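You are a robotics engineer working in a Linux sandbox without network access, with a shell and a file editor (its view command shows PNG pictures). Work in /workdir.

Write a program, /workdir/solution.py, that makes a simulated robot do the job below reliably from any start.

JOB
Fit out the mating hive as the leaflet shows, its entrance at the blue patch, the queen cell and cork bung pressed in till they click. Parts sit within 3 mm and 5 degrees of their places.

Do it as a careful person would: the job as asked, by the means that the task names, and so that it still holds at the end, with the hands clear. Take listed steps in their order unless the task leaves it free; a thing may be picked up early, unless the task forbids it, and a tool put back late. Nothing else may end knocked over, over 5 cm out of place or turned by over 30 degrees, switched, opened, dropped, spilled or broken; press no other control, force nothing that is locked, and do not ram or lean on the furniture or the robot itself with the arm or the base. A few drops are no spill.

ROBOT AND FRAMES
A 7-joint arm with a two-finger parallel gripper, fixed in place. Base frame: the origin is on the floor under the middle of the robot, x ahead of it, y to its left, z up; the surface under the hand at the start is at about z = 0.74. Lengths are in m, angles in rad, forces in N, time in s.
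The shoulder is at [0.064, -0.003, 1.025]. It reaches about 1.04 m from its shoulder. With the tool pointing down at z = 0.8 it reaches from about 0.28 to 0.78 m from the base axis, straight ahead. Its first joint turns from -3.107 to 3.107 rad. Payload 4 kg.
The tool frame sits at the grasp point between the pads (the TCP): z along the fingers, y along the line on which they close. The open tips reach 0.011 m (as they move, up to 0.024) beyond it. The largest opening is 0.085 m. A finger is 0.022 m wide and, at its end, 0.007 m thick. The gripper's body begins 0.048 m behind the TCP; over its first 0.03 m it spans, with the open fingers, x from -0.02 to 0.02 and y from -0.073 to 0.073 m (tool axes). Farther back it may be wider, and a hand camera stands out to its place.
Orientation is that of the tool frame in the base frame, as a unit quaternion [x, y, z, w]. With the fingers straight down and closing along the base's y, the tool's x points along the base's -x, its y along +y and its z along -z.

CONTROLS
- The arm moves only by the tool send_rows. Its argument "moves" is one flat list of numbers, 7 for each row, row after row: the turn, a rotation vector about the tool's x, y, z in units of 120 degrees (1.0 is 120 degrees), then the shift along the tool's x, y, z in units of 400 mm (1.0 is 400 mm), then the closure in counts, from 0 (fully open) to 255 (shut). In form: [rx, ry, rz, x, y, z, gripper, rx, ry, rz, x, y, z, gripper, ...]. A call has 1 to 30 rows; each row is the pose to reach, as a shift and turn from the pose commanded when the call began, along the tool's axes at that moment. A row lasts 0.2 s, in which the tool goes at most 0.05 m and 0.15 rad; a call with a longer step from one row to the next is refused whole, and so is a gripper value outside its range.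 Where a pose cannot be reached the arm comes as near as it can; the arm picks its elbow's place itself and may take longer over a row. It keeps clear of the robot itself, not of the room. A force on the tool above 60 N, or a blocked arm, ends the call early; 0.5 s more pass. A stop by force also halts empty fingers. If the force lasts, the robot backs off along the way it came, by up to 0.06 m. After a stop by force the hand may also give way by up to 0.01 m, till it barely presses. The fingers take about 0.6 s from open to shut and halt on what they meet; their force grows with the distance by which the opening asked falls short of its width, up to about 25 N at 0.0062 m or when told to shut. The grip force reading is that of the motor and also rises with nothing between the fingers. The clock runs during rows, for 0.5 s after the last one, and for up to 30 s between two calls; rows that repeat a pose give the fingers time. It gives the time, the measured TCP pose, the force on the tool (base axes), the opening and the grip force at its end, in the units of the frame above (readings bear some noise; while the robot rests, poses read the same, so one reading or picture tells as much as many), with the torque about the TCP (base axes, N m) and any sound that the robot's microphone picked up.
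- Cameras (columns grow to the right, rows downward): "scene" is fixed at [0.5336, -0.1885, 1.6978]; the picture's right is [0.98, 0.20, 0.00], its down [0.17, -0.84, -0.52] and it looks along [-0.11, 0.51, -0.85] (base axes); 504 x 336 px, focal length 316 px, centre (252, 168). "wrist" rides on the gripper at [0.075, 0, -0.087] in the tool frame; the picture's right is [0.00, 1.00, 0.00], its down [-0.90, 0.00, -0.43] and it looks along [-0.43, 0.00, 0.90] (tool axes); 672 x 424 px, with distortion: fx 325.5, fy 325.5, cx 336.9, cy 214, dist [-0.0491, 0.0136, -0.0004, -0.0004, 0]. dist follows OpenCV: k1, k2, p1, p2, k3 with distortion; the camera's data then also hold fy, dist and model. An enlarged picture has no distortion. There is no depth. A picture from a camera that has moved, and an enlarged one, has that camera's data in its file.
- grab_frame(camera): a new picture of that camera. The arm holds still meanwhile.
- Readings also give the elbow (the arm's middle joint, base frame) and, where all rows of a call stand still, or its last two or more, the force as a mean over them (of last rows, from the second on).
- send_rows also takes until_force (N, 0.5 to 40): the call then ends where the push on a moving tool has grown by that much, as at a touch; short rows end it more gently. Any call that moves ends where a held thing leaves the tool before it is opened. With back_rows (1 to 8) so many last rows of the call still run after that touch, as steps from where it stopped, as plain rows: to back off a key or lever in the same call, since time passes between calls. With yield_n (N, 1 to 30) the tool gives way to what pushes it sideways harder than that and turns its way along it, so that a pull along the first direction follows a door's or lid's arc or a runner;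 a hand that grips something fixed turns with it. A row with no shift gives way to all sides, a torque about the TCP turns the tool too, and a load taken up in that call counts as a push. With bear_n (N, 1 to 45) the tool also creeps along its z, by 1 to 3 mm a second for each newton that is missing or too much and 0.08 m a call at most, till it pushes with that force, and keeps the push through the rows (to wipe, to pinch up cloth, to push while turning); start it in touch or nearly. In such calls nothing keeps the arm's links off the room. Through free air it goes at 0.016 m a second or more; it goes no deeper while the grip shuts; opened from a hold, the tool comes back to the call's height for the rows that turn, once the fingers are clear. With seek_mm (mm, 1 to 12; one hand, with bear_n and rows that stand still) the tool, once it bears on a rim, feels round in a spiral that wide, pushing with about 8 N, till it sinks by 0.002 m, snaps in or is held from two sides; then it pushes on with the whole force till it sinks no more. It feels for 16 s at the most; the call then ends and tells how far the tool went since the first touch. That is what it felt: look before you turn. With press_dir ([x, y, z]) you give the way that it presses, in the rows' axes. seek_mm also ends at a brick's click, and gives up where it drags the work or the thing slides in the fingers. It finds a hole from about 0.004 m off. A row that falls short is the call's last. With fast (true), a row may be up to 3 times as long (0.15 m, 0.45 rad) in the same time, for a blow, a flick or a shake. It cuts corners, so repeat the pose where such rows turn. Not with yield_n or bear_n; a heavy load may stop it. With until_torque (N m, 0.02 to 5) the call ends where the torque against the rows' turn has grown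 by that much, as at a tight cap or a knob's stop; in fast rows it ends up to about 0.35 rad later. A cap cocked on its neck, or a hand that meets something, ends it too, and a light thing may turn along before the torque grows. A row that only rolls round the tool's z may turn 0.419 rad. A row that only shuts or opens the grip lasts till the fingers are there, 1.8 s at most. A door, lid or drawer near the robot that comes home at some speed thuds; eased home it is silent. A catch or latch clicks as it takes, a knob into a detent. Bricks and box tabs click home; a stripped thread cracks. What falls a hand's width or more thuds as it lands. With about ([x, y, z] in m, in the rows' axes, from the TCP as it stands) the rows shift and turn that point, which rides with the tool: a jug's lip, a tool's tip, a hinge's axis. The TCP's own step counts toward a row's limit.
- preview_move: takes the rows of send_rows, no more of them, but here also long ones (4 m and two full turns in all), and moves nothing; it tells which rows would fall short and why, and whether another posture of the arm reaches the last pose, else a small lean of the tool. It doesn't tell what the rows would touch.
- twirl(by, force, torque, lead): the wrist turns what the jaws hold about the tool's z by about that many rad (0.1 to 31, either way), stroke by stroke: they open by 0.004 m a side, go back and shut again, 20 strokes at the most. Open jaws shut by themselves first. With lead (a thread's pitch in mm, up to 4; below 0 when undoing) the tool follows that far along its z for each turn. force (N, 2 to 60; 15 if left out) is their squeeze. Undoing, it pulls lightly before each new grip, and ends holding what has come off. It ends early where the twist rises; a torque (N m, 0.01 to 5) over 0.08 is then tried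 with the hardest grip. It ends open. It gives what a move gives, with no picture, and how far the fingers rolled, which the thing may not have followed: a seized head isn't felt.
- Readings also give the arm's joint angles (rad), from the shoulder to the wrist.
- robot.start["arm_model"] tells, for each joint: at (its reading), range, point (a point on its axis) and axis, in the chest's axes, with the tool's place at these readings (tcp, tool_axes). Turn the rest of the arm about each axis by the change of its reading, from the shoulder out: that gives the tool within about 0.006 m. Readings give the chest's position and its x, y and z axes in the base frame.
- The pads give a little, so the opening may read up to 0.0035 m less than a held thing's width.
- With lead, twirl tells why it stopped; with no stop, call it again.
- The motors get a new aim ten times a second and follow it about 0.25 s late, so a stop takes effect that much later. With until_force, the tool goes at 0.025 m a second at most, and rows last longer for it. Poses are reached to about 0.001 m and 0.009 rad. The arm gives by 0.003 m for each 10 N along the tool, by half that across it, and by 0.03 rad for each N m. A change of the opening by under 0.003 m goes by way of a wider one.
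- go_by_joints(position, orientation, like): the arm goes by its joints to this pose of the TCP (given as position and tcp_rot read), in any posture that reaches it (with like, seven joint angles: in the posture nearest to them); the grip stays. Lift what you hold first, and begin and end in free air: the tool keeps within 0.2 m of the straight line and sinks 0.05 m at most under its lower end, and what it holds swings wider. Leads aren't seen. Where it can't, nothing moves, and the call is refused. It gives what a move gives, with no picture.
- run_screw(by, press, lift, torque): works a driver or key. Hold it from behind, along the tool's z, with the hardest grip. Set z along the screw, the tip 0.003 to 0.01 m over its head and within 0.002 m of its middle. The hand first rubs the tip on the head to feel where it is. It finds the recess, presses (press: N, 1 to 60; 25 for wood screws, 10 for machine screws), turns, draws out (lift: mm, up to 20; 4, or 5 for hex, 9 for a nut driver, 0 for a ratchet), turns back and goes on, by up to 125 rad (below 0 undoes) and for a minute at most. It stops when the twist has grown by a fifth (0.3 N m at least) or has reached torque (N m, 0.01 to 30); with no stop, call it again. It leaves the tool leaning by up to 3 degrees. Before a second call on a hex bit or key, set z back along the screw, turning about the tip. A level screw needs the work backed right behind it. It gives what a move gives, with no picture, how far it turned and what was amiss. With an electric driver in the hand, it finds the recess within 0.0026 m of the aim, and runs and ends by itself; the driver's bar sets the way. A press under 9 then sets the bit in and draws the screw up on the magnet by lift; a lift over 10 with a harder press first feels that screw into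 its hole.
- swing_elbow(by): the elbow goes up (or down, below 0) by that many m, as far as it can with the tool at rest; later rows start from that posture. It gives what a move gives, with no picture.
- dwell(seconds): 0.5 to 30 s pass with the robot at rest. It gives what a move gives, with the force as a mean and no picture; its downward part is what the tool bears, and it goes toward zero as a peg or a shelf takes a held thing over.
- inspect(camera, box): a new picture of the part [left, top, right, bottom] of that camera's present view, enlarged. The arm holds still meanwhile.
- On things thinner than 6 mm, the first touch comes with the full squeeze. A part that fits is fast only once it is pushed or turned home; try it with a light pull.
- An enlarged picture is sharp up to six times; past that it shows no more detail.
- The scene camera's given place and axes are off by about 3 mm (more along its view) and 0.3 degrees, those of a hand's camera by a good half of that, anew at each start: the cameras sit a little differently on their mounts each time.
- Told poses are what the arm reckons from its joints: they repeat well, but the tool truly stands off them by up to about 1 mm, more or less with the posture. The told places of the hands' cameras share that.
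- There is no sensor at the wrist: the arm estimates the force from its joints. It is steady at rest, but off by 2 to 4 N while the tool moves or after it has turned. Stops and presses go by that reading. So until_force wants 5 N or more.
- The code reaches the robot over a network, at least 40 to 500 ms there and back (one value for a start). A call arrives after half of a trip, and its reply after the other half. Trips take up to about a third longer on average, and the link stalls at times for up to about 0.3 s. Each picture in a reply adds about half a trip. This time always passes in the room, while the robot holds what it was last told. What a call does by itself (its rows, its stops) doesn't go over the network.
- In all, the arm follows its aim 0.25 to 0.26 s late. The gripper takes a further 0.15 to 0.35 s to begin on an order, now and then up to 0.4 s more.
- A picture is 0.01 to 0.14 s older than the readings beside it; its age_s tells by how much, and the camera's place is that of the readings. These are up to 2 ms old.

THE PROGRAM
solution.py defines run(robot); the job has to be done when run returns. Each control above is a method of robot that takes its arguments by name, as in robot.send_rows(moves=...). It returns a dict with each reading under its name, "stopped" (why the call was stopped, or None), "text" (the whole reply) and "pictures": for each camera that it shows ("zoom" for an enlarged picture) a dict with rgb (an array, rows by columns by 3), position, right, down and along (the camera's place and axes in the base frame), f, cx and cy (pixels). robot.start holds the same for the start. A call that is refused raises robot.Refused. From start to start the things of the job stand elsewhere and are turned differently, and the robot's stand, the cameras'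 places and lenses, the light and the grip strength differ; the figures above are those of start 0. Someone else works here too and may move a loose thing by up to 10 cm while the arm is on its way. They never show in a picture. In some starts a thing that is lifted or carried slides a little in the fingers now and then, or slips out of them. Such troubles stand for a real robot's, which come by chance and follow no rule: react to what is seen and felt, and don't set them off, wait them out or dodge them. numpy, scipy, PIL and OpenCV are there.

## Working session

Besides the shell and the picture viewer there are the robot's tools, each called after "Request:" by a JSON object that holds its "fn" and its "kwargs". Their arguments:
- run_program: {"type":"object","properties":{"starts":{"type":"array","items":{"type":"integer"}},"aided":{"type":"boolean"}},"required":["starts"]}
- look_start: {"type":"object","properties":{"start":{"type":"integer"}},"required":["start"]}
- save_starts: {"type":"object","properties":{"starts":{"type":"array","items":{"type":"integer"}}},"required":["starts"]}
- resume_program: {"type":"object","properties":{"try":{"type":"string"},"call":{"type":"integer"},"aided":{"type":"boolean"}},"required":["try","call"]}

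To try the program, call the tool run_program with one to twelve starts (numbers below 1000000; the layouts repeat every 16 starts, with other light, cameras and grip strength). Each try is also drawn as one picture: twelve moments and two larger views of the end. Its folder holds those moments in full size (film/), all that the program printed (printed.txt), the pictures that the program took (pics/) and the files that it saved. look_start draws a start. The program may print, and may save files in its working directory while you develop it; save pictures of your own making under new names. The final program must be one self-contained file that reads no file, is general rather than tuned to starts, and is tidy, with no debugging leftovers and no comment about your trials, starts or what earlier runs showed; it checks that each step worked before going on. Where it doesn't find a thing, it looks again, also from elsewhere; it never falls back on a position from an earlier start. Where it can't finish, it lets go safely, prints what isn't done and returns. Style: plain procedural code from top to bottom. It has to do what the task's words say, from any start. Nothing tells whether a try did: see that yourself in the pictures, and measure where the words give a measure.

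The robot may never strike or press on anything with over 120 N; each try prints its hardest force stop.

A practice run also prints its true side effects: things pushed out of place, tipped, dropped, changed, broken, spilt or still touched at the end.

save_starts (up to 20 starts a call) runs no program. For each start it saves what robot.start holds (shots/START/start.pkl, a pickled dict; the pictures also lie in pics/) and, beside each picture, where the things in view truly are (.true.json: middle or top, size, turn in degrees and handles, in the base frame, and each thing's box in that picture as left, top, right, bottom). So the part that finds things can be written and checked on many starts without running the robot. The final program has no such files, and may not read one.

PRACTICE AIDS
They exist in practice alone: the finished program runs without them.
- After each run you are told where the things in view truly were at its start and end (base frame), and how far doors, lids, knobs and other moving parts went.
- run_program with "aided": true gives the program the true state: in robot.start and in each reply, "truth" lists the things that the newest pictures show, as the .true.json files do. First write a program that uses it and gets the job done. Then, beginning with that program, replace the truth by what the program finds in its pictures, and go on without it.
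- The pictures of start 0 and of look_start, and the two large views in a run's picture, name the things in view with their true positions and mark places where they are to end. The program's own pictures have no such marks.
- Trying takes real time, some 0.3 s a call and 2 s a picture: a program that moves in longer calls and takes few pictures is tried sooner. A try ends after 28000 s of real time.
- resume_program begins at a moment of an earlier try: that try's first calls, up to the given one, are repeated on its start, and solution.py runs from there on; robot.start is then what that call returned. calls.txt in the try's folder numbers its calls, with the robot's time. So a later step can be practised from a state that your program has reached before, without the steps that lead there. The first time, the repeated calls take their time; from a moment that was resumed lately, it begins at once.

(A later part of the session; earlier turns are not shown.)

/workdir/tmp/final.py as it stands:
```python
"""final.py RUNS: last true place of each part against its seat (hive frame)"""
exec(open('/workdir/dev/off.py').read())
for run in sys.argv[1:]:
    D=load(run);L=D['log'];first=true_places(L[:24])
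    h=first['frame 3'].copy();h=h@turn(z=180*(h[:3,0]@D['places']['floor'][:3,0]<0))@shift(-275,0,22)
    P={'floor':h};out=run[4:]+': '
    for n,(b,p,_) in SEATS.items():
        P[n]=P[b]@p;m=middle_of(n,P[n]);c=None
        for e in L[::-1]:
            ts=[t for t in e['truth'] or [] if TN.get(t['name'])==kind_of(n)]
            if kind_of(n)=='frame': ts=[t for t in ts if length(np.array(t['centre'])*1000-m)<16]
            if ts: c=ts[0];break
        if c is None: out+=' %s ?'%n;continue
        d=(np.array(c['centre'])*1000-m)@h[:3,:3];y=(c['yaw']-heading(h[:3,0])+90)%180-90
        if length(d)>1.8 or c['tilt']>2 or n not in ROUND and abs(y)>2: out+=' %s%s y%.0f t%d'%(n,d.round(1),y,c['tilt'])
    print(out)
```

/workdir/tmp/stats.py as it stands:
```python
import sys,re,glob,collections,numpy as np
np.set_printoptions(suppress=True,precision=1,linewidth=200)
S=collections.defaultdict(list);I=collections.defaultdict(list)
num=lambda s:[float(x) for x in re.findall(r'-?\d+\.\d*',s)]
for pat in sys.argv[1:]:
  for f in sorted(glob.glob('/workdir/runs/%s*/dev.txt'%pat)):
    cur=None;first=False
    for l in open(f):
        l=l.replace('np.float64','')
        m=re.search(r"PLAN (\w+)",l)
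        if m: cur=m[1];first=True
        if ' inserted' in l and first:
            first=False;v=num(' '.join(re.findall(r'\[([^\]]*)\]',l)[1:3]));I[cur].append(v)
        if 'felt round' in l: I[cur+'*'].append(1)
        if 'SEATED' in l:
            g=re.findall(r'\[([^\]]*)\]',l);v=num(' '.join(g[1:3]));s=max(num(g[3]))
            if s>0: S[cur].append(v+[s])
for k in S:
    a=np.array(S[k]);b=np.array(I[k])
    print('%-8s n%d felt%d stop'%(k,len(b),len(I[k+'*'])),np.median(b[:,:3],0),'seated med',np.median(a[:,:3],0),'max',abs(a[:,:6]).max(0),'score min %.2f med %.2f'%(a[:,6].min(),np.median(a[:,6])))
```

```bash
cd /workdir; cat dev/p3.py dev/p4.py
```

```text
# ---------------------------------------------------------------- moving the arm

SHOULDER = np.array([60.0, 0.0, 1025.0])
UPPER_ARM, FOREARM, HAND = 421.0, 314.5, 309.5


def take_readings(reply):
    tool = shift(*(np.array(reply["position"]) * 1000))
    tool[:3, :3] = Rotation.from_quat(reply["tcp_rot"]).as_matrix()
    state.update(tool=tool, opening=reply["opening"] * 1000, joints=reply["joint angles"],
                 force=np.array(reply["wrist_force"]), reply=reply)
    if any(line.startswith("heard") and ("snap" in line or "click" in line) for line in reply["text"].splitlines()):
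        state["clicked"] = True


def order(control, **arguments):
    """Use one of the robot's controls.  Gives why it was refused or stopped early, or None."""
    try:
        take_readings(getattr(state["robot"], control)(**arguments))
    except state["robot"].Refused:
        return "refused"
    return state["reply"]["stopped"]


def posture(pose, reserve=7):
    """Joint angles for a pose with the elbow up, or None if it leaves the arm less than that reserve of bend."""
    wrist = pose[:3, 3] - HAND * pose[:3, 2] - SHOULDER
    span = length(wrist)
    if not 243 + reserve < span < 726 or length(wrist[:2]) < 150:
        return None
    rise = 90 - angle_between(wrist, UP)
    shoulder = 90 - rise - np.degrees(np.arccos((UPPER_ARM ** 2 + span ** 2 - FOREARM ** 2) / (2 * UPPER_ARM * span)))
    elbow = np.degrees(np.arccos((span ** 2 - UPPER_ARM ** 2 - FOREARM ** 2) / (2 * UPPER_ARM * FOREARM)))
    local = turn(y=-shoulder - elbow) @ turn(z=-heading(wrist)) @ pose
    twist, bend = -heading(local[:3, 2]), angle_between(local[:3, 2], UP)
    if bend > 120 - reserve:
        return None
    if abs(twist) > 105:
        twist, bend = wrap(twist + 180), -bend
    roll = wrap(180 + twist - heading((turn(y=-bend) @ turn(z=twist) @ local)[:3, 0]))
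    return np.array([heading(wrist), shoulder, 0, elbow, twist, bend, roll - twist])


def polar(pose):
    """A pose as bearing, radius, height, roll, and lean across and along the radius."""
    spoke = pose[:3, 3] - SHOULDER
    local = turn(z=-heading(spoke)) @ pose
    lean = unit(np.cross(-UP, local[:3, 2])) * angle_between(-UP, local[:3, 2])
    roll = heading((turn(*-lean) @ local)[:3, 0])
    return np.array([heading(spoke), length(spoke[:2]), pose[2, 3], roll, lean[0], lean[1]])


def from_polar(values):
    bearing, radius, height, roll, lean_x, lean_y = values
    return (shift(*SHOULDER[:2]) @ turn(z=bearing) @ shift(radius, 0, height)
            @ turn(lean_x, lean_y) @ turn(z=roll) @ DOWN)


def send(poses, **options):
    """Send the tool through the poses.  Gives why it stopped early, or None."""
    for first in range(0, len(poses), 30):
        batch, moves = poses[first:first + 30], []
        for pose in batch:
            step = inverse(state["aim"]) @ pose
            moves += [*(rotation_of(step) / 120), *(step[:3, 3] / 400), state["closure"]]
        stopped = order("send_rows", moves=[float(value) for value in moves], **options)
        if stopped:
            line = [blend(a, b, share) for a, b in zip([state["aim"]] + batch, batch) for share in np.linspace(0, 1, 60)]
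            nearest = min(line, key=lambda pose: pose_gap(pose, state["tool"]))
            state["aim"] = nearest if pose_gap(nearest, state["tool"]) < 3 else state["tool"]
            return stopped
        state["aim"] = batch[-1]
    return None


def pose_gap(a, b):
    """How far apart two poses are; a degree counts as 2 mm."""
    return float(np.hypot(length(a[:3, 3] - b[:3, 3]), 2 * length(rotation_of(inverse(a) @ b))))


def paced(path, stride):
    """Rows along a path that start and end gently."""
    cost = np.cumsum([0] + [max(length(a[:3, 3] - b[:3, 3]) / stride, length(rotation_of(inverse(a) @ b)) / 7.5, 1e-6)
                            for a, b in zip(path, path[1:])])
    count = 1
    while True:
        speeds = np.minimum(np.minimum(np.arange(count) + 1, count - np.arange(count)) / 3, 1)
        if speeds.sum() >= cost[-1]:
            break
        count += 1
    marks = np.interp(np.cumsum(speeds) / speeds.sum() * cost[-1], cost, np.arange(len(path)))
    legs = np.minimum(marks.astype(int), len(path) - 2)
    return [blend(path[leg], path[leg + 1], mark - leg) for leg, mark in zip(legs, marks)]


def move(pose, stride=25.0, rest=0, **options):
    """Go straight to a pose."""
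    return send(paced([state["aim"], pose], stride) + [pose] * rest, **options)


def feel(pose, force=7.0, stride=4.0):
    """Go slowly toward a pose till something pushes back."""
    count = int(np.ceil(pose_gap(state["aim"], pose) / stride + 1e-6))
    return send([blend(state["aim"], pose, (k + 1) / count) for k in range(count)], until_force=force)


def grip(opening):
    state["closure"] = float(np.clip(255 * (1 - opening / 85), 0, 255))
    send([state["aim"]] * 2)


def moving_skin():
    """Points on the hand and on what it holds, in the tool's frame."""
    skin = hand_model(max(state["opening"], 85 * (1 - state["closure"] / 255)))["skin"][::3]
    if state["held"]:
        name, in_hand = state["held"]
        skin = np.concatenate([skin, apply(in_hand, skin_of(name))])
    return skin


def free_air(points, margin):
    return points[:, 2].min() >= TABLE + min(margin, 15) and clearance(points, enough=margin) >= margin


def route(goal):
    """A free way to the goal, as two paths: up and round the robot with the hand fairly upright, and down."""
    start, end, skin = polar(state["aim"]), polar(goal), moving_skin()
    roll = np.degrees(state["joints"][4] + state["joints"][6])
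    start[3] = roll + wrap(start[3] - roll)
    if abs(start[3] + wrap(end[3] - start[3])) < 195:
        end[3] = start[3] + wrap(end[3] - start[3])
    detours = sorted((lift + cost, lift, radius) for lift in (0, 20, 45, 70, 100, 140, 190, 250)
                     for radius, cost in ((900, 0), (600, 10), (500, 75), (420, 150)))
    for margin in (15, 8, 3) if state["held"] else (30, 15, 8, 3):
        for _, lift, radius in detours:
            corners = np.array([start, start, start, end, end, end])
            corners[1:5, 2] = max(start[2], end[2]) + lift
            corners[2:4, 1] = corners[2:4, 1].clip(None, radius)
            if length((start - end)[[0, 4, 5]]) > 15:
                corners[2:4, 4:] *= 16 / np.maximum(length(corners[2:4, 4:]), 16)[:, None]
            for k in (1, 4):
                while posture(from_polar(corners[k])) is None and corners[k, 2] > corners[0 if k == 1 else 5, 2]:
                    corners[k, 2] -= 10
            legs = []
            for a, b in zip(corners, corners[1:]):
                count = int((np.abs(b - a) / (2.5, 20, 20, 6, 5, 5)).max()) + 2
                legs.append([from_polar(values) for values in np.linspace(a, b, count)])
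                if 1 < len(legs) < 5 and not all(posture(pose, 2) is not None and free_air(apply(pose, skin), margin)
                                                 for pose in legs[-1]):
                    break
            else:
                return [sum(legs[:4], []), legs[4]]
    return None


def go_by_joints(pose):
    """Let the arm find a fresh posture with the elbow up."""
    stopped = order("go_by_joints", position=(pose[:3, 3] / 1000).tolist(),
                    orientation=Rotation.from_matrix(pose[:3, :3]).as_quat().tolist(),
                    like=np.radians(posture(pose)).clip(-2.9, 2.9).tolist())
    state["aim"] = state["tool"] if stopped else pose
    return not stopped


def unwind():
    """Rise well above all things, and let the arm find a fresh posture there with the elbow up."""
    bearing, _, _, roll, _, _ = polar(state["aim"])
    height = 1180 if state["held"] else 1130
    send(paced(sum(route(from_polar((bearing, 430, height, roll, 0, 0))) or [[state["aim"]] * 2], []), 30.0))
    dbg('UNWIND', np.degrees(state["joints"]).round())
    state["aim"] = state["tool"]
    for radius, rise, lean in ((430, 0, 0), (480, 25, -10), (520, 50, -30), (540, 70, -45), (400, 10, 0)):
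        if state["tool"][2, 3] < height - 50 or go_by_joints(from_polar((bearing, radius, height + rise, 0, 0, lean))):
            break


def travel(goal, opening=None):
    """Go to a pose through free air, and tell whether the tool got there."""
    if opening is not None:
        state["closure"] = 255 * (1 - opening / 85)
    stride = 30.0 if state["held"] else 45.0
    for attempt in range(4):
        joints = np.abs(np.degrees(state["joints"]))
        straight = pose_gap(shift(z=goal[2, 3] - state["aim"][2, 3]) @ state["aim"], goal) < 12
        if attempt == 2 or attempt < 2 and not straight and (joints[4] > 125 or joints[2] > 60):
            unwind()
            straight = False
        paths = [[state["aim"], goal]] if straight else route(goal)
        if paths is None:
            return False
        for path in paths if pose_gap(paths[0][-1], goal) > 5 else [sum(paths, [])]:
            if send(paced(path, stride) + path[-1:] * 2):
                return False
            if pose_gap(state["tool"], path[-1]) > 8:
                break
        if abs(np.degrees(state["joints"][2])) > 25 and abs(np.degrees(state["joints"][6])) < 135:
            order("swing_elbow", by=0.4)
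            dbg('  elbow', np.degrees(state["joints"]).round(), brief(inverse(goal) @ state["tool"]))
        if pose_gap(state["tool"], goal) < 2:
            return True
        state["aim"] = state["tool"]
    return False


def viewpoint(target, distance, direction=UP, aim=10.0):
    """A tool pose from which the camera sees the target from about the given direction."""
    inward = unit(np.r_[SHOULDER[:2] - target[:2], 0])
    roll_now, choices = polar(state["aim"])[3], []
    for slant in (0, 0.15, -0.15, 0.3, -0.3, 0.5, 0.8):
        ray = -unit(unit(direction) + slant * inward)
        lean = turn(*(unit(np.cross(-UP, ray)) * angle_between(-UP, ray)))
        for roll in range(-120, 121, 15):
            camera = shift(*(target - distance * ray)) @ lean @ turn(z=heading(-inward) + roll - 90) @ DOWN @ turn(x=-aim)
            pose = camera @ inverse(state["mount"])
            if posture(pose) is not None:
                choices.append((200 * abs(slant) + 0.1 * abs(roll - roll_now) + angle_between(pose[:3, 2], -UP), pose))
    for _, pose in sorted(choices, key=lambda choice: choice[0]):
        if clearance(apply(pose, hand_model(85)["skin"][::3])) > 20:
            return pose
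    return None


# ---------------------------------------------------------------- finding things

SURE = 0.45
CROSS = np.array([(0, 0), (1, 0), (0, 1), (-1, 0), (0, -1)])


def coloured(name, rgb):
    """Which pixels have the thing's colour; burnt-out ones are paler and yellower."""
    hue, saturation, value = np.moveaxis(cv2.cvtColor(rgb / 255, cv2.COLOR_RGB2HSV), -1, 0)
    (h0, h1), (s0, s1), (v0, v1) = COLOURS[kind_of(name)]
    burnt = value > 0.96
    return ((((hue - h0) % 360 <= h1 - h0 + 15 * burnt) | (saturation < 0.07)) & (saturation >= s0 - 0.5 * s0 * burnt)
            & (saturation <= s1) & (value >= v0) & (value <= v1 + 0.01))


def colour_share(name, pose, views):
    """How much of a thing has its colour in the views, and the most of it that one view shows."""
    points, hits, most = apply(pose, model_of(name)["filling"]), [], 0.0
    for view in views:
        pixels = project(view, points)[0]
        shown = in_frame(view, pixels)
        shown[shown] = ~hidden(view["camera"][:3, 3], points[shown], view["screens"] + screens_for(name))
        if shown.any():
            hits += list(coloured(name, sample(view["rgb"], pixels[None, shown]))[0])
            most = max(most, shown.mean())
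    return float(np.mean(hits)) if hits else 0.0, most


def window_of(view, step, height):
    """The grid cells of a level plane that a view covers, as the first and the one past the last."""
    eye = view["camera"][:3, 3]
    rays = np.c_[(rectangle(0, 1, 0, 1, 0)[:, :2] * view["size"] - view["centre"]) / view["focal"], np.ones(4)]
    rays = rays @ view["camera"][:3, :3].T
    ground = eye[:2] + (rays[:, :2] / np.maximum(-rays[:, 2:], 0.05)).clip(-1.1, 1.1) * max(eye[2] - height, 50)
    return np.floor(ground.min(0) / step).astype(int) - 2, np.ceil(ground.max(0) / step).astype(int) + 2


def plan_of(view, step, height, first, last):
    """The view laid flat on a level grid: its colours, what it sees, and its edges in eight directions and in any."""
    to_camera = inverse(view["camera"]) @ shift(*(first * step), height) @ np.diag([step, step, 1, 1])
    lens = np.array([[view["focal"], 0, view["centre"][0]], [0, view["focal"], view["centre"][1]], [0, 0, 1]])

    def flat(image):
        return cv2.warpPerspective(image, lens @ to_camera[:3, [0, 1, 3]], (last - first).tolist(),
                                   flags=cv2.INTER_LINEAR | cv2.WARP_INVERSE_MAP, borderMode=cv2.BORDER_REPLICATE)

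    blind = np.pad(np.zeros(view["size"][::-1] - 6, np.uint8), 3, constant_values=1)
    for screen, pose, _ in view["screens"]:
        for piece in screen["solids"]:
            corners = project(view, apply(pose, piece["corners"]))[0].clip(-9999, 9999)
            cv2.fillConvexPoly(blind, cv2.convexHull(corners.astype(np.int32)), 1)
    seen = flat(blind) == 0
    shrink = step * view["focal"] / max(view["camera"][2, 3] - height, 50)
    rgb = flat(cv2.GaussianBlur(view["rgb"], (0, 0), 0.3 * shrink))
    dx, dy = (cv2.Scharr(np.log(rgb + 25), -1, *order, scale=1 / 16) for order in ((1, 0), (0, 1)))
    even, odd = (dy * dy - dx * dx).sum(2), -2 * (dx * dy).sum(2)
    power = np.hypot(even, odd) + 1e-9
    strength = 100 * power / (power + 0.01) * seen
    matches = [((even * float(cos(45 * k)) + odd * float(sin(45 * k))) / power * 4 - 2.4).clip(0, 1) for k in range(8)] + [1]
    return rgb, seen, np.array([cv2.dilate((strength * match).astype(np.uint8), np.ones((2, 2))) for match in matches]) * seen


def mosaic(name, views, step, height, first, last):
    """The mean of the views' plans, from 0 to 100: nine maps of edges and one of the thing's colour."""
    total, count = np.full((10, *(last - first)[::-1]), 15, np.uint16), np.full((last - first)[::-1], 0.4, np.float32)
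    for view in views:
        low, high = window_of(view, step, height)
        low, high = np.maximum(low, first), np.minimum(high, last)
        if (high > low).all():
            rgb, seen, edges = plan_of(view, step, height, low, high)
            here = (..., *(slice(a, b) for a, b in zip((low - first)[::-1], (high - first)[::-1])))
            total[:9][here] += edges
            total[9][here] += (coloured(name, rgb) & seen) * np.uint16(100)
            count[here] += seen
    return np.array([(layer / count).astype(np.uint8) for layer in total])


def guesses(name, rest, views, near, reach, count):
    """The likeliest poses of a thing within reach of a point, given how it rests: its tilt and height."""
    shape = model_of(name)
    rest = shift(*-apply(rest, shape["middle"])[:2]) @ rest
< truncated lines 304-435 >
...nts, 20))
    return views


def confirm(name, rests, candidates):
    """Look closely at the candidates till one of them proves to be the thing, and note its place."""
    tried = []
    for _, pose in candidates:
        middle = middle_of(name, pose)
        if len(tried) == 4 or any(length(middle - other) < 15 for other in tried):
            continue
        tried.append(middle)
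        side = pose[:3, 1] * np.sign(pose[:3, 1] @ (SHOULDER - middle)) if name == "gatehead" else 0
        if look_over(middle, 260 + model_of(name)["size"] / 3, UP + 0.45 * side):
            found = best_first(search(name, rests, [snap(corners_of(name, pose), 25)], middle, 20))
            dbg('confirm', name, [(round(s, 2), brief(p)) for s, p in found[:2]])
            if found and found[0][0] > SURE:
                state["places"][name] = found[0][1]
                return True
    return False


def hunt(name, near, reach):
    """Search for a thing round a point, from more and more places."""
    state["places"].pop(name, None)
    views, rests = [], rests_of(name)
    for k, offset in enumerate([np.zeros(3), *circle(0.7 * reach, 0, count=6)[[0, 2, 4, 1, 3, 5]]]):
        if look_over(np.r_[near[:2], TABLE] + offset, 420):
            views.append(snap())
            if k % 2 == 0 and confirm(name, rests, search(name, rests, views, near, reach)):
                return True
    return False


def find_floor():
    """Sweep the camera round the robot till it sees the floor board, and gauge the camera on it."""
    bearing = polar(state["aim"])[0]
    for swing in (0, -35, 35, -70, 70, -105, 105):
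        spot = from_polar((np.clip(bearing + swing, -150, 150), 480, TABLE, 0, 0, 0))[:3, 3]
        if look_over(spot, 520):
            rests = [shift(z=TABLE + FLOOR_HEIGHT)]
            candidates = [found for found in search("floor", rests, [snap()], spot, 450) if found[0] > 0.3]
            if confirm("floor", rests, candidates[:2]):
                return True
    return False


def find_leaflet(views=()):
    """Find the leaflet behind the hive by its blank margin in the scene picture; views from the hand refine that."""
    view, places = view_of(state["robot"].grab_frame(camera="scene")["pictures"]["scene"]), state["places"]
    rims = [apply(SHEET, rim_of(210 + more, 148.5 + more, 0)) for more in (-9, 12)]
    spots = np.array([(x, y, -FLOOR_HEIGHT) for x in range(-250, 301, 7) for y in range(150, 451, 7)])
    found = []
    for yaw in range(-45, 46, 3):
        inner, outer = (np.log(20 + sample(view["rgb"], project(view, apply(places["floor"], points))[0]))
                        for points in (apply(turn(z=yaw), rim) + spots[:, None] for rim in rims))
        paper = np.median(inner, axis=1, keepdims=True)
        scores = (length(outer - paper).clip(0, 0.4) - length(inner - paper).clip(0, 0.4)).mean(1) / 0.4
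        if "leaflet" in places:
            scores += 0.1 * (length(apply(places["floor"], spots) - places["leaflet"][:3, 3]) < 30)
        found += [(scores[k], places["floor"] @ shift(*spots[k]) @ turn(z=yaw)) for k in np.argsort(scores)[-8:]]
    found = best_first(found)[:8]
    dbg('leaflet', round(float(found[0][0]), 2), brief(inverse(places["floor"]) @ found[0][1]))
    if "leaflet" not in places or length(found[0][1][:3, 3] - places["leaflet"][:3, 3]) >= 30:
        places["leaflet"] = max((fit("leaflet", pose, [view, *views], (10, 10, 0.5, 0.1, 0.1, 2)) for _, pose in found),
                                key=lambda result: result[1])[0]
        dbg('LEAFLET', brief(inverse(places["floor"]) @ places["leaflet"]))


def survey():
    """Look over the whole table and note where everything is."""
    middle = state["places"]["floor"][:3, 3] * (1, 1, 0) + TABLE * UP
    around = shift(*middle) @ turn(z=heading(middle - SHOULDER) - 90)
    views = [snap(corners_of("pads", state["tool"]), 3), snap(corners_of("floor", state["places"]["floor"]))]
    for x, y in ((130, -150), (430, -130), (300, 80), (-220, 150), (-480, 130), (-430, -130), (-130, -150)):
        if look_over(apply(around, (x, y, 0)), 470):
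            views.append(snap())
    state["mount"], state["places"]["floor"] = solve_mount(views, state["places"]["floor"])
    dbg('mount', brief(inverse(MOUNT) @ state["mount"]), brief(state["places"]["floor"]))
    views = [dict(view, camera=view["tool"] @ state["mount"]) for view in views[2:]]
    find_leaflet(views)
    for name in ("body", "roof", "crown", "combs", "tub", "fondant", "gatehead", "grille", "bung", "cell", "block"):
        if name == "bung":
            state["table"] = ConvexHull(np.concatenate(
                [corners_of(thing, pose)[:, :2] for thing, pose in state["places"].items() if thing != "robot"])).equations
        if name == "block" and "cell" in state["places"] and corners_of("cell", state["places"]["cell"])[:, 2].min() > TABLE + 2:
            state["places"][name] = shift(*apply(state["places"]["cell"], -3 * UP)) @ turn(z=heading(state["places"]["floor"][:3, 0]))
            continue
        candidates = search(name, rests_of(name), views, middle, 650)
        if not confirm(name, rests_of(name), candidates[:1 if name == "block" else None]) and name != "block":
            hunt(name, middle, 600)
    if "combs" in state["places"]:
        combs = state["places"].pop("combs")
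        for name, place in RACK.items():
            state["places"][name], state["places"]["rack of " + name] = combs @ place, combs @ shift(*place[:3, 3])
    if "gatehead" in state["places"]:
        state["places"]["stand"] = state["places"]["gate"] = state["places"].pop("gatehead")


# ---------------------------------------------------------------- finding a part that has fallen or been moved

def edge_cloud(name, views):
    """Points in space on edges of a thing's colour that belong to no known thing, from views side by side."""
    first, eye, heights = views[0], views[0]["camera"][:3, 3], np.arange(TABLE - 20, TABLE + 250, 2.0)
    images = [np.log(cv2.GaussianBlur(view["rgb"], (0, 0), 0.8) + 25) for view in views]
    slopes = np.stack([cv2.Scharr(images[0], -1, *axes, scale=30) for axes in ((1, 0), (0, 1))])
    tinted = cv2.dilate(cv2.erode(coloured(name, first["rgb"]).astype(np.uint8), np.ones((2, 2))), np.ones((7, 7)))
    pixels = np.argwhere(cv2.Canny(*slopes.astype(np.int16), 30, 85, L2gradient=True) & tinted)[:, ::-1]
    pixels = pixels[::len(pixels) // 15000 + 1]
    if len(pixels) < 8 or len(views) < 3:
        return np.zeros((0, 3))
    slopes, each = slopes[:, pixels[:, 1], pixels[:, 0]].T, np.arange(len(pixels))
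    across = unit(slopes[length(slopes).argmax(0), each])
    patch = np.stack([a * across + b * across[:, ::-1] * (1, -1) for b in (-3, 0, 3) for a in (-4, -1.3, 1.3, 4)], 1)

    def rises(image, spots):
        return np.diff(sample(image, spots[:, None] + patch).reshape(-1, 3, 4, 3), axis=2).reshape(-1, 27)

    rays = np.c_[(pixels - first["centre"]) / first["focal"], np.ones(len(pixels))] @ first["camera"][:3, :3].T
    layers = eye + rays * ((heights[heights < eye[2] - 90, None] - eye[2]) / np.minimum(rays[:, 2], -0.05))[..., None]
    wanted = rises(images[0], pixels)
    costs = np.array([np.mean([(length(rises(image, project(view, layer)[0]) - wanted) / (length(wanted) + 1e-6)).clip(0, 1)
                               for view, image in zip(views[1:], images[1:])], 0) for layer in layers])
    best = costs.argmin(0)
    rival = np.where(abs(np.arange(len(layers))[:, None] - best) > 12, costs, np.inf).min(0)
    points = layers[best, each][costs[best, each] < np.minimum(0.8 * rival, 0.55)]
    points = points[depth_in_things(points) < -3]
    return points[~hidden(eye, points, [(shape, pose, 3.0) for shape, pose, _ in first["screens"]] + screens_for(name))]


def may_rest(name, pose, slack):
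    """Whether a part could lie at a pose: it touches something there, and sinks into nothing but holders."""
    sunk = depth_in_things(apply(pose, model_of(name)["filling"]), ("rack", "stand", "block", "crown"))
    return (np.percentile(sunk, 90) < slack and depth_in_things(apply(pose, skin_of(name))).max() > -2 * slack
            and (pose[2, 2] > 0 or kind_of(name) in LADDERS))


def distinct(name, found, count):
    """The best few findings that differ from each other; each begins with its merit and ends with its pose."""
    chosen = []
    for item in best_first(found):
        gaps = [length(corners_of(name, item[-1])[:, None] - corners_of(name, other[-1])).min(1).max() for other in chosen]
        if len(chosen) < count and item[0] > 0 and min(gaps, default=99) > 4 + model_of(name)["size"] / 25:
            chosen.append(item)
    return chosen


def cloud_guesses(name, views, near, reach):
    """Poses in any attitude that lay a thing's edges on its edge cloud within reach of a point, the likeliest first."""
    shape, dice, cloud = model_of(name), np.random.default_rng(0), edge_cloud(name, views)
    cloud, step = cloud[length(cloud[:, :2] - near[:2]) < reach + shape["size"] / 2], 1 + shape["size"] / 100
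    cloud = cloud[np.unique((cloud / step).round(), axis=0, return_index=True)[1]]
    cloud = dice.permutation(cloud[KDTree(cloud).query(cloud, 5)[0][:, -1] < 4 * step])[:450].astype(np.float32)
    if len(cloud) < 6:
        return []
    slotted = name in ("grille", "excluder")
    targets = np.r_[np.insert(shape["dots"][0], 3, 0, 1), np.insert(shape["dense filling"], 3, 0 if slotted else 5, 1)]
    origin, count = (shape["middle"] - 0.8 * shape["size"]).astype(np.float32), int(1.6 * shape["size"] / step)
    grid = origin + step * np.indices((count,) * 3).reshape(3, -1).T
    nearest = targets[KDTree(targets).query(np.insert(grid, 3, 0, 1), eps=0.2)[1]].astype(np.float32)
    turns = Rotation.random(1200, dice).as_matrix().astype(np.float32)
    close = length(dice.choice(cloud, 1200)[:, None] - cloud) < 0.6 * shape["size"]
    centres = (close @ cloud / close.sum(1)[:, None])[:, None].astype(np.float32)
    anchors = (shape["middle"] + dice.choice(shape["dots"][0], 1200))[:, None].astype(np.float32) / 2
    for blur in np.geomspace(shape["size"] / 5, 1.3 * step, 36).tolist():
        local = (cloud - centres) @ turns + anchors
        cells = ((local - origin) / step + 0.5).astype(np.int32).clip(0, count - 1)
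        mates = nearest[(cells[..., 0] * count + cells[..., 1]) * count + cells[..., 2]]
        weights = np.exp(-(((mates[..., :3] - local) ** 2).sum(2) + mates[..., 3] ** 2) / (2 * blur ** 2))[:, None] + 1e-9
        total = weights.sum(2, keepdims=True)
        centres, anchors = weights @ cloud / total, weights @ mates[..., :3] / total
        left, _, right = np.linalg.svd((cloud - centres).transpose(0, 2, 1) * weights @ (mates[..., :3] - anchors))
        left[:, :, 2] *= np.linalg.det(left @ right)[:, None]
        turns = left @ right
    found = []
    for k in np.argsort(-total.ravel())[:150]:
        pose = shift(*centres[k, 0]) @ turn(*rotation_of(turns[k])) @ shift(*-anchors[k, 0])
        shown = ~hidden(views[0]["camera"][:3, 3], cloud, [(shape, pose, -1.5 * step)])
        found.append((weights[k, 0] @ shown * colour_share(name, pose, views[:1])[0] * may_rest(name, pose, 3 * step), pose))
    return distinct(name, found, 8)


def look_alikes(name, pose):
    """The poses about the same middle in which a part fills much the same space."""
    shape = model_of(name)
    sizes, middle = shape["high"] - shape["low"], shift(*shape["middle"])
    turns = [turn(*vector) for vector in Rotation.create_group("I" if name in ROUND else "O").as_rotvec(degrees=True)]
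    if name in ROUND:
        turns = {tuple(np.rint(10 * one[:3, 2])): one for one in turns}.values()
    return [pose @ middle @ one @ inverse(middle) for one in turns
            if name in ROUND or np.allclose(abs(one[:3, :3]) @ sizes, sizes, rtol=0.25)]


def sightings(name, views, near, reach, likely):
    """The poses in any attitude in which views side by side show a part, with their scores.

    The pose that accounts for the most edges comes first.
    """
    swing = np.degrees((10 if name in ROUND else 6) / model_of(name)["size"])
    rests = [resting(name, attitudes[0], TABLE) for attitudes in LADDERS.get(kind_of(name), []) if name not in ROUND]
    wide_apart, spread = views[:1] + views[1:][-4:], np.array([2, 2, 3, swing, swing, swing])

    def judged(score, pose):
        score *= 1.0 if may_rest(name, pose, 3) else 0.6
        edges = sum(visible_dots(name, pose, view, screens_for(name))[2].sum() for view in wide_apart)
        return score * edges ** 0.4, score, pose

    level = search(name, rests_of(name) + rests, wide_apart, near, reach)[:4]
    level += [weigh(name, pose, wide_apart, (1, 1, 0.5, 0.5, 0.5, 1)) for pose in likely]
    found = [judged(1.06 * score, pose) for score, pose in level]
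    found += [judged(*weigh(name, pose, wide_apart, spread)) for _, pose in level + cloud_guesses(name, views[:5], near, reach)]
    found += [judged(*weigh(name, pose, wide_apart, 2.5 * spread)) for _, _, pose in distinct(name, found, 3)]
    found += [judged(*weigh(name, pose, wide_apart, spread)) for pose in look_alikes(name, best_first(found)[0][2])]
    return [(score, pose) for _, score, pose in distinct(name, found, 3)]


def look_closely(name, pose):
    """Measure a part from near and from many sides.  Note its place if it proves to be there."""
    middle, size = middle_of(name, pose), model_of(name)["size"]
    if not look_over(middle, 240 + size / 3):
        return False
    views = side_by_side(corners_of(name, pose), [*(25 * CROSS), *(min(40 + size / 2, 110) * CROSS[1:])])
    found = sightings(name, views, middle, 25, [pose])
    dbg('  closely', name, len(views), [(round(s, 2), brief(p)) for s, p in found])
    if found and found[0][0] > SURE + 0.08 * (name in LOOSE):
        state["places"][name] = found[0][1]
    return name in state["places"]


def find_again(name, likely):
    """Look for a part round the first of the likely poses, then farther and farther off."""
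    state["places"].pop(name, None)
    dbg('FIND AGAIN', name, brief(likely[0]))
    near, candidates, tried = np.r_[middle_of(name, likely[0])[:2], TABLE + 30], [], []
    around = [spot for spot in near + np.r_[circle(130, 0, count=4), circle(340, 0, count=8)] if on_table(spot) > -60]
    for spot in [near, *around]:
        if not look_over(spot, 380):
            continue
        found = sightings(name, side_by_side(None, 30 * CROSS), spot, 220, likely)
        dbg('  sighted', name, spot.round(), [(round(s, 2), brief(p)) for s, p in found])
        candidates = best_first(candidates + [
            (score - 0.05 * rank - 0.15 * sum(length(middle_of(name, pose) - other) < 15 for other in tried), pose)
            for rank, (score, pose) in enumerate(found)])
        if candidates and candidates[0][0] > 0.6 * SURE:
            tried.append(middle_of(name, candidates[0][1]))
            if look_closely(name, candidates.pop(0)[1]):
                return True
    return False
```

```bash
cd /workdir; export OMP_NUM_THREADS=1 OPENBLAS_NUM_THREADS=1; tail -32 runs/025_start112/dev.txt | head -18 | cut -c1-200; tail -8 runs/025_start112/calls.txt | cut -c1-250; python3 tmp/final.py 025_start108 025_start109 025_start110 025_start111 025_start113 025_start115 025_start116 025_start117 025_start86 025_start95; python3 tmp/stats.py 025
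```

```text
[113 229s p26]   wide roof 0.77 1.3
[117 236s p27]  seen body [ 1.3 -1.6  0.7] [-0.39  0.02  0.06] 0.66 joints [83. 68.  8. 21. -8. 91. 50.]
[120 243s p27]  down None [-0.3  0.3  1. ] [0.41 0.02 0.07] [-0.2  0.1  0.6]
[121 244s p27]  shut 12.0 21.8 [0.  0.4 0.2] [-0.1  -0.   -0.03] [0.3 0.1 0. ]
[122 248s p27]  lifted None 12.0 [-1.1 -0.1 -4.2]
[126 264s p27]    >> swing_elbow ['out of reach, approached as far as the arm can: row 1']
[126 264s p27]   elbow [ 67.  65.  46.  31. -41.  92. -90.] [0.  0.3 0.1] [ 0.11 -0.04  0.16]
[128 265s p28]  in hand body [-9.7  0.3 -8.5] [ 0.46  6.93 -0.13] 0.61 33
[128 265s p28]  base floor [-1.7 -0.2  0.2] [0.   0.   0.03] 0.88 joints [ 67.  65.  46.  31. -41.  92. -90.]
[135 279s p28]  inserted stopped in row 8: the force on the tool changed by 0 [ 1.9 -0.6 -5.3] [-0.05  0.23 -0.  ] [-0.9 -1.1 -3.9] False
[137 280s p29]  in hand body [-1.9  0.1 -1.9] [ 0.09  1.47 -0.01] 0.73 5
[138 299s p29]    >> send_rows ['the tool went since the first touch: [0.0013, 0.0003, -0.0006]']
[138 299s p29]  felt round [ 0.9 -0.7  0.8] [-0.97 -0.96  0.19] [ 1.4 -1.9  1. ] False
[146 310s p30]   steady floor [ 0.3 -0.1  0.1] [0.   0.   0.04] 0.82 1
[146 310s p30] SEATED body [-0.5  0.4 -0.5] [-0.26  0.12 -0.03] [0.74] (0.9396551724137931, np.float64(0.58))
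[147 310s p30] leaflet 0.37 [ 23. 220. -30.] [-0. -0.  6.]
[147 310s p30] PLAN gate {'pose': '[ -0.  -14.5  55.1] [-118.71 -118.71  -16.68]', 'width': 44, 'cost': np.float64(21.020096240075873), 'name': 'gate', 'source': '[270.1 332.7 745. ] [ -0.01  -0.01 -4
[147 310s p30] PLAN gate {'pose': '[-0.  14.5 55.1] [118.71 118.71 -16.68]', 'width': 44, 'cost': np.float64(28.200499056785194), 'name': 'gate', 'source': '[270.1 332.7 745. ] [ -0.01  -0.01 -44.93]'
141 304.5 s send_rows
142 305.4 s send_rows
143 307.6 s send_rows
144 308.8 s send_rows
145 310.1 s dwell
146 310.3 s inspect
147 311.0 s grab_frame
148 324.4 s send_rows
start108:  fondant[ 1.3 -1.4  1. ] y0 t0 roof[-2.2  0.   0. ] y0 t0
start109: 
start110:  tub[0.7 2.  0. ] y0 t0 frame 4[-2.  1.  0.] y0 t0
start111:  roof[2.8 0.7 0. ] y0 t0
start113:  fondant[0.6 2.1 1. ] y1 t0 frame 2[-1.2  1.4  0. ] y0 t0
start115:  fondant[1.3 1.4 1. ] y1 t0 frame 2[-1.2  1.4  0. ] y0 t0 frame 5[-1.2  1.4  0. ] y0 t0
start116:  roof[ 2.1 -1.4  0. ] y0 t0
start117:  frame 2[-2.  0.  0.] y0 t0 frame 3[-2.  2.  0.] y0 t0
start86: 
start95:  excluder[-2.  0.  0.] y0 t0 tub[-1.6  1.4  0. ] y0 t0 fondant[-1.6  1.4  1. ] y0 t0
grille   n12 felt0 stop [0.1 0.3 0.1] seated med [ 0.  -0.1  0.1] max [1.  0.9 0.8 0.5 0.7 0.4] score min 0.63 med 0.68
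body     n12 felt2 stop [-0.1  0.2  0.3] seated med [-0.2  0.2 -0.1] max [1.1 0.9 0.7 0.4 0.3 0.4] score min 0.56 med 0.62
gate     n11 felt0 stop [ 0.3 -0.1 -0.6] seated med [0.1 0.2 0.4] max [0.9 1.3 0.9 0.8 0.2 0.2] score min 0.57 med 0.70
excluder n11 felt0 stop [ 0.6 -0.1 -0.7] seated med [ 0.2 -0.3  0.7] max [1.3 1.1 1.4 0.7 0.8 0.1] score min 0.48 med 0.53
tub      n11 felt0 stop [  0.4   0.2 -21.3] seated med [-0.2 -0.5  0.1] max [1.5 1.3 0.6 0.7 0.5 1.5] score min 0.69 med 0.72
fondant  n11 felt0 stop [  0.3   0.2 -25.7] seated med [0. 0. 0.] max [2.  7.2 0.3 0.3 0.5 1. ] score min 0.70 med 0.81
frame    n50 felt0 stop [ 0.1  0.  -1.1] seated med [0.4 0.2 0.7] max [1.7 8.9 1.4 0.8 1.1 0.3] score min 0.46 med 0.61
crown    n10 felt0 stop [ 0.2  0.2 -0.4] seated med [0.1 0.3 0.2] max [1.1 1.5 0.8 0.2 0.1 0.3] score min 0.68 med 0.84
cell     n10 felt0 stop [ 0.1  0.2 -0.8] seated med [ 0.  -0.2  0.5] max [0.3 0.7 0.9 0.  0.1 0. ] score min 0.70 med 0.78
bung     n10 felt0 stop [ 0.2 -0.2 -1. ] seated med [0.2 0.  0.2] max [0.3 0.3 2.  0.1 0.1 0. ] score min 0.78 med 0.82
roof     n10 felt0 stop [-0.2  0.1 -0.1] seated med [ 0.2 -0.2 -0.1] max [1.1 1.1 0.3 0.5 0.5 0.2] score min 0.67 med 0.76
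```

```bash
cd /workdir; export OMP_NUM_THREADS=1 OPENBLAS_NUM_THREADS=1; cat tmp/final.py; cat dev/off.py | head -70; cat tmp/why.py; sed -n '/^def guesses/,/^def confirm/p' dev/p4.py
```

```text
"""final.py RUNS: last true place of each part against its seat (hive frame)"""
exec(open('/workdir/dev/off.py').read())
for run in sys.argv[1:]:
    D=load(run);L=D['log'];first=true_places(L[:24])
    h=first['frame 3'].copy();h=h@turn(z=180*(h[:3,0]@D['places']['floor'][:3,0]<0))@shift(-275,0,22)
    P={'floor':h};out=run[4:]+': '
    for n,(b,p,_) in SEATS.items():
        P[n]=P[b]@p;m=middle_of(n,P[n]);c=None
        for e in L[::-1]:
            ts=[t for t in e['truth'] or [] if TN.get(t['name'])==kind_of(n)]
            if kind_of(n)=='frame': ts=[t for t in ts if length(np.array(t['centre'])*1000-m)<16]
            if ts: c=ts[0];break
        if c is None: out+=' %s ?'%n;continue
        d=(np.array(c['centre'])*1000-m)@h[:3,:3];y=(c['yaw']-heading(h[:3,0])+90)%180-90
        if length(d)>1.8 or c['tilt']>2 or n not in ROUND and abs(y)>2: out+=' %s%s y%.0f t%d'%(n,d.round(1),y,c['tilt'])
    print(out)
"""offline helpers"""
import sys,pickle,numpy as np,cv2,time,os,glob
os.chdir('/workdir')
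np.set_printoptions(suppress=True,precision=2,linewidth=200)
for _f in sorted(glob.glob('dev/p[0-9].py')): exec(compile(open(_f).read(),_f,'exec'))
TN={'hive body':'body','floor grille':'grille','feeder tub':'tub','comb frame':'frame','fondant block':'fondant','entrance gate':'gate','crown board':'crown','hive roof':'roof','queen excluder':'excluder','queen cell':'cell','cork bung':'bung','leaflet':'leaflet'}
def rundir(run):
    if isinstance(run,int): return sorted(glob.glob('runs/%03d_*'%run))[0]
    return run if run.startswith('runs') else 'runs/'+run
def load(run):
    D=pickle.load(open(rundir(run)+'/log.pkl','rb'))
    state.clear();state.update(held=None,places={},table=np.zeros((1,3)))
    take_readings(D['start']);state['lens']=view_of(D['start']['pictures']['wrist'])
    state['mount']=state['told mount']=MOUNT;state['woff']=(state['lens']['camera']@inverse(MOUNT))[:3,3]-state['tool'][:3,3];state['aim']=state['tool']
    return D
def V(e,mount=None):
    if e['picture']['rgb'] is None: e['picture']['rgb']=cv2.imdecode(e['picture']['jpg'],1)
    v=view_of(e['picture']);v['tool']=e['tool'] if 'new' in e else shift(*-state['woff'])@v['camera']@inverse(MOUNT);v['camera']=v['tool']@(e['mount'] if mount is None else mount)
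    v['screens']=[(hand_model(e['opening'])['fingers'],v['tool'],1.0)];v['raw']=e['picture']['rgb'];return v
def brief(T): return '%s %s'%(np.round(T[:3,3],2),np.round(rotation_of(T),2))
def bright(im,g=.75): return ((np.clip(im,0,255)/255.)**g*255).astype(np.uint8)
def dots(im,px,col=(0,255,255),r=10,k=1):
    for q in px:
        q=(q+.5)*k-.5
        if abs(q).max()<5000: cv2.circle(im,(int(q[0]*16),int(q[1]*16)),r,col,-1,cv2.LINE_AA,4)
    return im
def draw(v,items,k=1,screens=None):
    im=bright(v.get('raw',v['rgb']))
    if k!=1: im=cv2.resize(im,None,fx=k,fy=k,interpolation=cv2.INTER_CUBIC)
    im=np.ascontiguousarray(im)
    cols=[(0,255,255),(255,0,255),(0,255,0),(255,0,0),(80,80,255)]
    for i,(n,p) in enumerate(items):
        dots(im,project(v,visible_dots(n,p,v,screens_for(n) if screens is None else screens)[0])[0],cols[i%5],k=k)
    return im
def mont(ims,n):
    w=max(i.shape[1] for i in ims);h=max(i.shape[0] for i in ims)
    W=np.zeros((h*((len(ims)+n-1)//n),w*n,3),np.uint8)
    for k,i in enumerate(ims): W[h*(k//n):h*(k//n)+i.shape[0],w*(k%n):w*(k%n)+i.shape[1]]=i
    return W
def save(im,n='tmp/a.png'): cv2.imwrite(n,np.ascontiguousarray(im[...,::-1]))
def label(im,t,y=14): 
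    im=np.ascontiguousarray(im);cv2.putText(im,t,(4,y),0,.5,(0,0,0),3);cv2.putText(im,t,(4,y),0,.5,(255,255,0),1);return im
SURV=sorted(glob.glob('runs/009_*'))+sorted(glob.glob('runs/010_*'))
def rect(v,T,z,xr,yr,s=4,axis=2,step=10,g=.7):
    xs=np.arange(xr[0],xr[1],1/s);ys=np.arange(yr[1],yr[0],-1/s);X,Y=np.meshgrid(xs,ys)
    L=[X,Y];L.insert(axis,X*0+z)
    q=project(v,apply(T,np.stack(L,-1)))[0].astype(np.float32)
    im=bright(cv2.remap(v['raw'],q[...,0],q[...,1],cv2.INTER_CUBIC),g)
    for x in range(int(np.ceil(xr[0]/step))*step,xr[1],step):
        cv2.putText(im,str(x),(int((x-xr[0])*s)-10,10),0,.35,(0,255,255))
        for y in range(int(np.ceil(yr[0]/step))*step,yr[1],step):
            cv2.circle(im,(int((x-xr[0])*s),int((yr[1]-y)*s)),1,(0,255,255),-1)
            cv2.putText(im,str(y),(0,int((yr[1]-y)*s)+3),0,.35,(0,255,255))
    return im
def true_pose(t):
    k=TN[t['name']];c=np.array(t['centre'])*1000
    if k=='body': return shift(*c)@turn(z=t['yaw'])@shift(0,5,-50)
    return shift(*c)@turn(z=t['yaw'])@turn(y=t.get('tilt',0) if k=='cell' else 0)@shift(0,0,-MODELS[k]['middle'][2])
def true_places(entries):
    T={};fr={}
    for e in entries:
        for t in e['truth'] or []:
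            if t['name'] not in TN: continue
            if TN[t['name']]=='frame': fr[round(t['centre'][1]*100)]=true_pose(t)
            else: T[TN[t['name']]]=true_pose(t)
    for i,k in enumerate(sorted(fr,reverse=True)): T['frame %d'%(i+1)]=fr[k]
    return T
def edge_report(name,obs,edges,reach=2.0,axes=None):
    """obs = [(view,pose,screens)]; for each edge: 3D offset (model frame) of the strongest image edge"""
    for a,b in np.array(edges,float).reshape(-1,2,3):
"""why.py RUN pic name: why no plan"""
exec(open('/workdir/dev/off.py').read())
D=load(sys.argv[1]);L=D['log'];i=int(sys.argv[2]);n=sys.argv[3]
state.update(places=dict(L[i]['places'] if i>=0 else D['places']),failures=[],done=L[i]['done']);state['set aside']=[]
P0=next(e['places'] for e in L if 'grille' in e['places'])
state["table"] = ConvexHull(np.concatenate([corners_of(name, pose)[:, :2] for name, pose in P0.items() if name != "robot"])).equations
pose=state['places'][n];print(brief(inverse(state['places']['floor'])@pose))
T={'seat':[seat_of(n)@s for s in spins_of(n)]}
for j,a in enumerate(LADDERS.get(kind_of(n),[UPRIGHT])): T[j]=bench_poses(n,a,2)
print({k:len(v) for k,v in T.items()});rows=[]
for g in grasps_for(n):
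    for s in spins_of(n):
        t=pose@s@g['pose'];e=strain(t,45)
        if e<1e9:
            c,d=taking_cost(n,t,g['width']);rows.append((min(c,999)+e,'w%d c%d tilt %.0f lean %.0f strain %.0f room %.1f'%(g['width'],g['cost'],angle_between(g['pose'][:3,2],-UP),angle_between(t[:3,2],-UP),e,d['room']),g))
for c,t,g in sorted(rows,key=lambda r:r[0])[:int(os.environ.get('N',10))]: print(t,{k:round(cheapest(n,g,v,45,putting_cost,999)[0]) for k,v in T.items()})
def guesses(name, rest, views, near, reach, count):
    """The likeliest poses of a thing within reach of a point, given how it rests: its tilt and height."""
    shape = model_of(name)
    rest = shift(*-apply(rest, shape["middle"])[:2]) @ rest
    points, ways = apply(rest, shape["dots"][0]), shape["dots"][1] @ rest[:3, :3].T
    keep = (abs(ways[:, 2]) < 0.95) & ~hidden(apply(rest, shape["middle"]) + 400 * UP, points, [(shape, rest, -0.4)])
    if name in ("body", "tub") and rest[2, 2] > 0.7:
        keep &= shape["dots"][0][:, 2] > shape["high"][2] - 2
    chosen = np.flatnonzero(keep)[np.linspace(0, keep.sum() - 1, min(keep.sum(), 60)).astype(int)]
    points, ways, filling = points[chosen], ways[chosen], apply(rest, shape["filling"][:30])
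    top, radius = points[:, 2].max(), length(np.r_[points, filling][:, :2]).max()
    step = 1.5 if radius < 30 else 2.0 if radius < 100 else 4.0 if radius < 200 else 6.0
    levels = np.round(top - 3 * step * np.round((top - points[:, 2]) / (3 * step)))
    depths = [min(levels[levels > z - 2], default=levels.max()) for z in filling[:, 2]]
    halo = circle(radius + 16, 0, count=24 if name == "cell" else 0)
    first, last = ((near[:2] - reach) // step).astype(int), ((near[:2] + reach) // step).astype(int) + 2
    border = int((radius + 16) / step) + 2
    maps = {z: mosaic(name, views, step, z, first - border, last + border) for z in set(levels)}
    columns, rows = last - first
    best, best_yaw, glow = np.zeros((3, rows, columns), np.float32)
    for x, y, _ in np.rint(halo / step).astype(int) + border:
        glow += maps[levels.min()][9, y:y + rows, x:x + columns]
    for yaw in np.linspace(0, 360, 4 * int(radius / step * 0.8 + 1), endpoint=False):
        edges, tint = np.zeros((2, rows, columns), np.uint16)
        sectors = np.rint((np.degrees(np.arctan2(ways[:, 1], ways[:, 0])) + yaw) / 22.5).astype(int) % 8
        sectors[abs(ways[:, 2]) > 0.3] = 8
        for (x, y, _), z, sector in zip(np.ceil(apply(turn(z=yaw), points) / step).astype(int) + border, levels, sectors):
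            edges += maps[z][sector, y:y + rows, x:x + columns]
        for (x, y, _), z in zip(np.rint(apply(turn(z=yaw), filling) / step).astype(int) + border, depths):
            tint += maps[z][9, y:y + rows, x:x + columns]
        score = edges * (tint - glow)
        best_yaw[score > best] = yaw
        np.maximum(best, score, out=best)
    found = []
    for _ in range(count):
        row, column = np.unravel_index(best.argmax(), best.shape)
        found.append((best[row, column] / (1e4 * len(points) * len(filling)),
                      shift(*(step * (first + (column, row)))) @ turn(z=best_yaw[row, column]) @ rest))
        cv2.circle(best, (int(column), int(row)), 6, 0, -1)
    return found


def rail_at_feeder(pose, views):
    """Whether the body's unbroken pale rail lies at its feeder end, and the gaps for the frames at the other."""
    spots = apply(pose, [(x * end, 59 * side, 96.5) for end in (1, -1) for side in (1, -1) for x in (66, 99, 82.5)])
    votes = 0.0
    for view in views:
        pixels = project(view, spots)[0]
        shown = in_frame(view, pixels) & ~hidden(view["camera"][:3, 3], spots, view["screens"] + screens_for("body"))
        pale = np.log(sample(view["rgb"], pixels[None])[0, :, 2] + 10).reshape(4, 3)
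        votes += ((pale @ (0.5, 0.5, -1) + 0.5).clip(-0.5, 0.5) * shown.reshape(4, 3).all(1)) @ (1, 1, -1, -1)
    return votes >= 0


def notch_at_foot(pose, views):
    """Whether the gate's face looks more broken at its foot than at its top."""
    breaks = np.zeros(2)
    for view in views:
        face = 3 * np.sign(apply(inverse(pose), view["camera"][:3, 3])[1])
        spots = apply(pose, [[(x, face, z) for x in (-9, -2, 2, 9)] for z in (3, 49)])
        breaks += np.log(10 + sample(view["rgb"], project(view, spots)[0])).std(1).sum(1)
    return breaks[0] > breaks[1]


def weigh(name, pose, views, spread, pivot=None):
    """Fit a thing in the views that show it best.  Gives a score from 0 to 1, and the pose."""
    merits = [colour_share(name, pose, [view])[1] * view["focal"] / length(view["camera"][:3, 3] - middle_of(name, pose))
              for view in views]
    views = [views[k] for rank, k in enumerate(np.argsort(merits)[::-1]) if merits[k] > (0.3 if rank < 3 else 0.7) * max(merits)]
    pose, support, _ = fit(name, pose, views, spread, pivot)
    share, shown = colour_share(name, pose, views)
    if (name == "body" and not rail_at_feeder(pose, views)
            or name == "gate" and pose[2, 2] < 0.95 and not notch_at_foot(pose, views)):
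        support *= 0.6
    return support * min(1.0, share / (0.4 if name == "cell" else 0.65)) * min(1.0, shown / 0.3), pose


def on_table(point):
    """How far a point lies inside the part of the table that is known to bear things."""
    return -(state["table"] @ np.r_[point[:2], 1]).max()


def search(name, rests, views, near, reach):
    """Poses of a thing in the views with their scores, the likeliest first."""
    size, lean = model_of(name)["size"], 2.0 if name == "excluder" else 0.3
    slack, found = 2.5 + size / 100, []
    spread = (slack, slack, 0.5, lean, lean, np.degrees(2 * slack / size))
    rough = [guesses(name, rest, views, near, reach, 5) for rest in rests]
    for likeness, pose in [guess for group in rough for guess in group if guess[0] > 0.6 * group[0][0]]:
        middle = shift(*(middle_of(name, pose) if name == "floor" else pose[:3, 3]))
        trials = [middle @ turn(z=yaw) @ inverse(middle) @ pose for yaw in ((0, 180) if name in ONE_WAY_ROUND else (0,))]
        score, pose = best_first(weigh(name, trial, views, spread) for trial in trials)[0]
        if all(length(middle_of(name, pose) - middle_of(name, place)) > 15 for twin, place in state["places"].items()
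               if twin != name and kind_of(twin) == kind_of(name)):
            found.append((likeness * score * (1.0 if on_table(middle_of(name, pose)) > -60 else 0.6), score, pose))
    return [(score, pose) for _, score, pose in best_first(found)]


def relocate(name, pose, view, reach):
    """Where a view shows a thing that was at a pose and may have been moved since, with a score."""
    lean = 2.0 if name == "excluder" else 0.6
    found = [weigh(name, pose, [view], (1.2, 1.2, 0.7, lean, lean, 1.2))]
    found += [(score - 0.04, place) for score, place in [weigh(name, pose, [view], (3, 3, 1, lean, lean, 3))]]
    score, nearby = best_first(found)[0]
    if score < 0.75 and name not in RACK:
        found += [(score - 0.1, place) for score, place in search(name, [pose], [view], middle_of(name, pose), reach)
                  if length(middle_of(name, place) - middle_of(name, nearby)) > 3]
    return best_first(found)[0]


def best_first(items):
    return sorted(items, key=lambda item: -item[0])


def rests_of(name):
    """The ways in which a thing may rest on the table or in its holder."""
    attitudes = [turn(y=tilt) for tilt in ((0, 90, 180) if name in ROUND else (0,))]
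    holder = {"gate": 5, "gatehead": 5, "cell": 3, "combs": 8, "frame": 8, "excluder": 8}.get(kind_of(name))
    rests = [resting(name, attitude, TABLE) for attitude in attitudes if name in ROUND or not holder]
    return rests + ([shift(z=TABLE + holder)] if holder else [])


def look_over(point, distance, direction=UP):
    pose = viewpoint(point, distance, direction)
    return pose is not None and travel(pose, 85)


def side_by_side(points, steps):
    """Pictures from places beside the hand.  It keeps its attitude, so that they agree well with each other."""
    centre, skin, views = state["aim"], moving_skin(), []
    for x, y in steps:
        pose = shift(*apply(turn(z=heading(centre[:3, 1])), (x, y, 0))) @ centre
        way = [blend(state["aim"], pose, share) for share in (0.3, 0.6, 1)]
        if not views or all(posture(step) is not None and free_air(apply(step, skin), 12) for step in way):
            move(pose, rest=1)
            views.append(snap(points, 20))
    return views


def confirm(name, rests, candidates):
```

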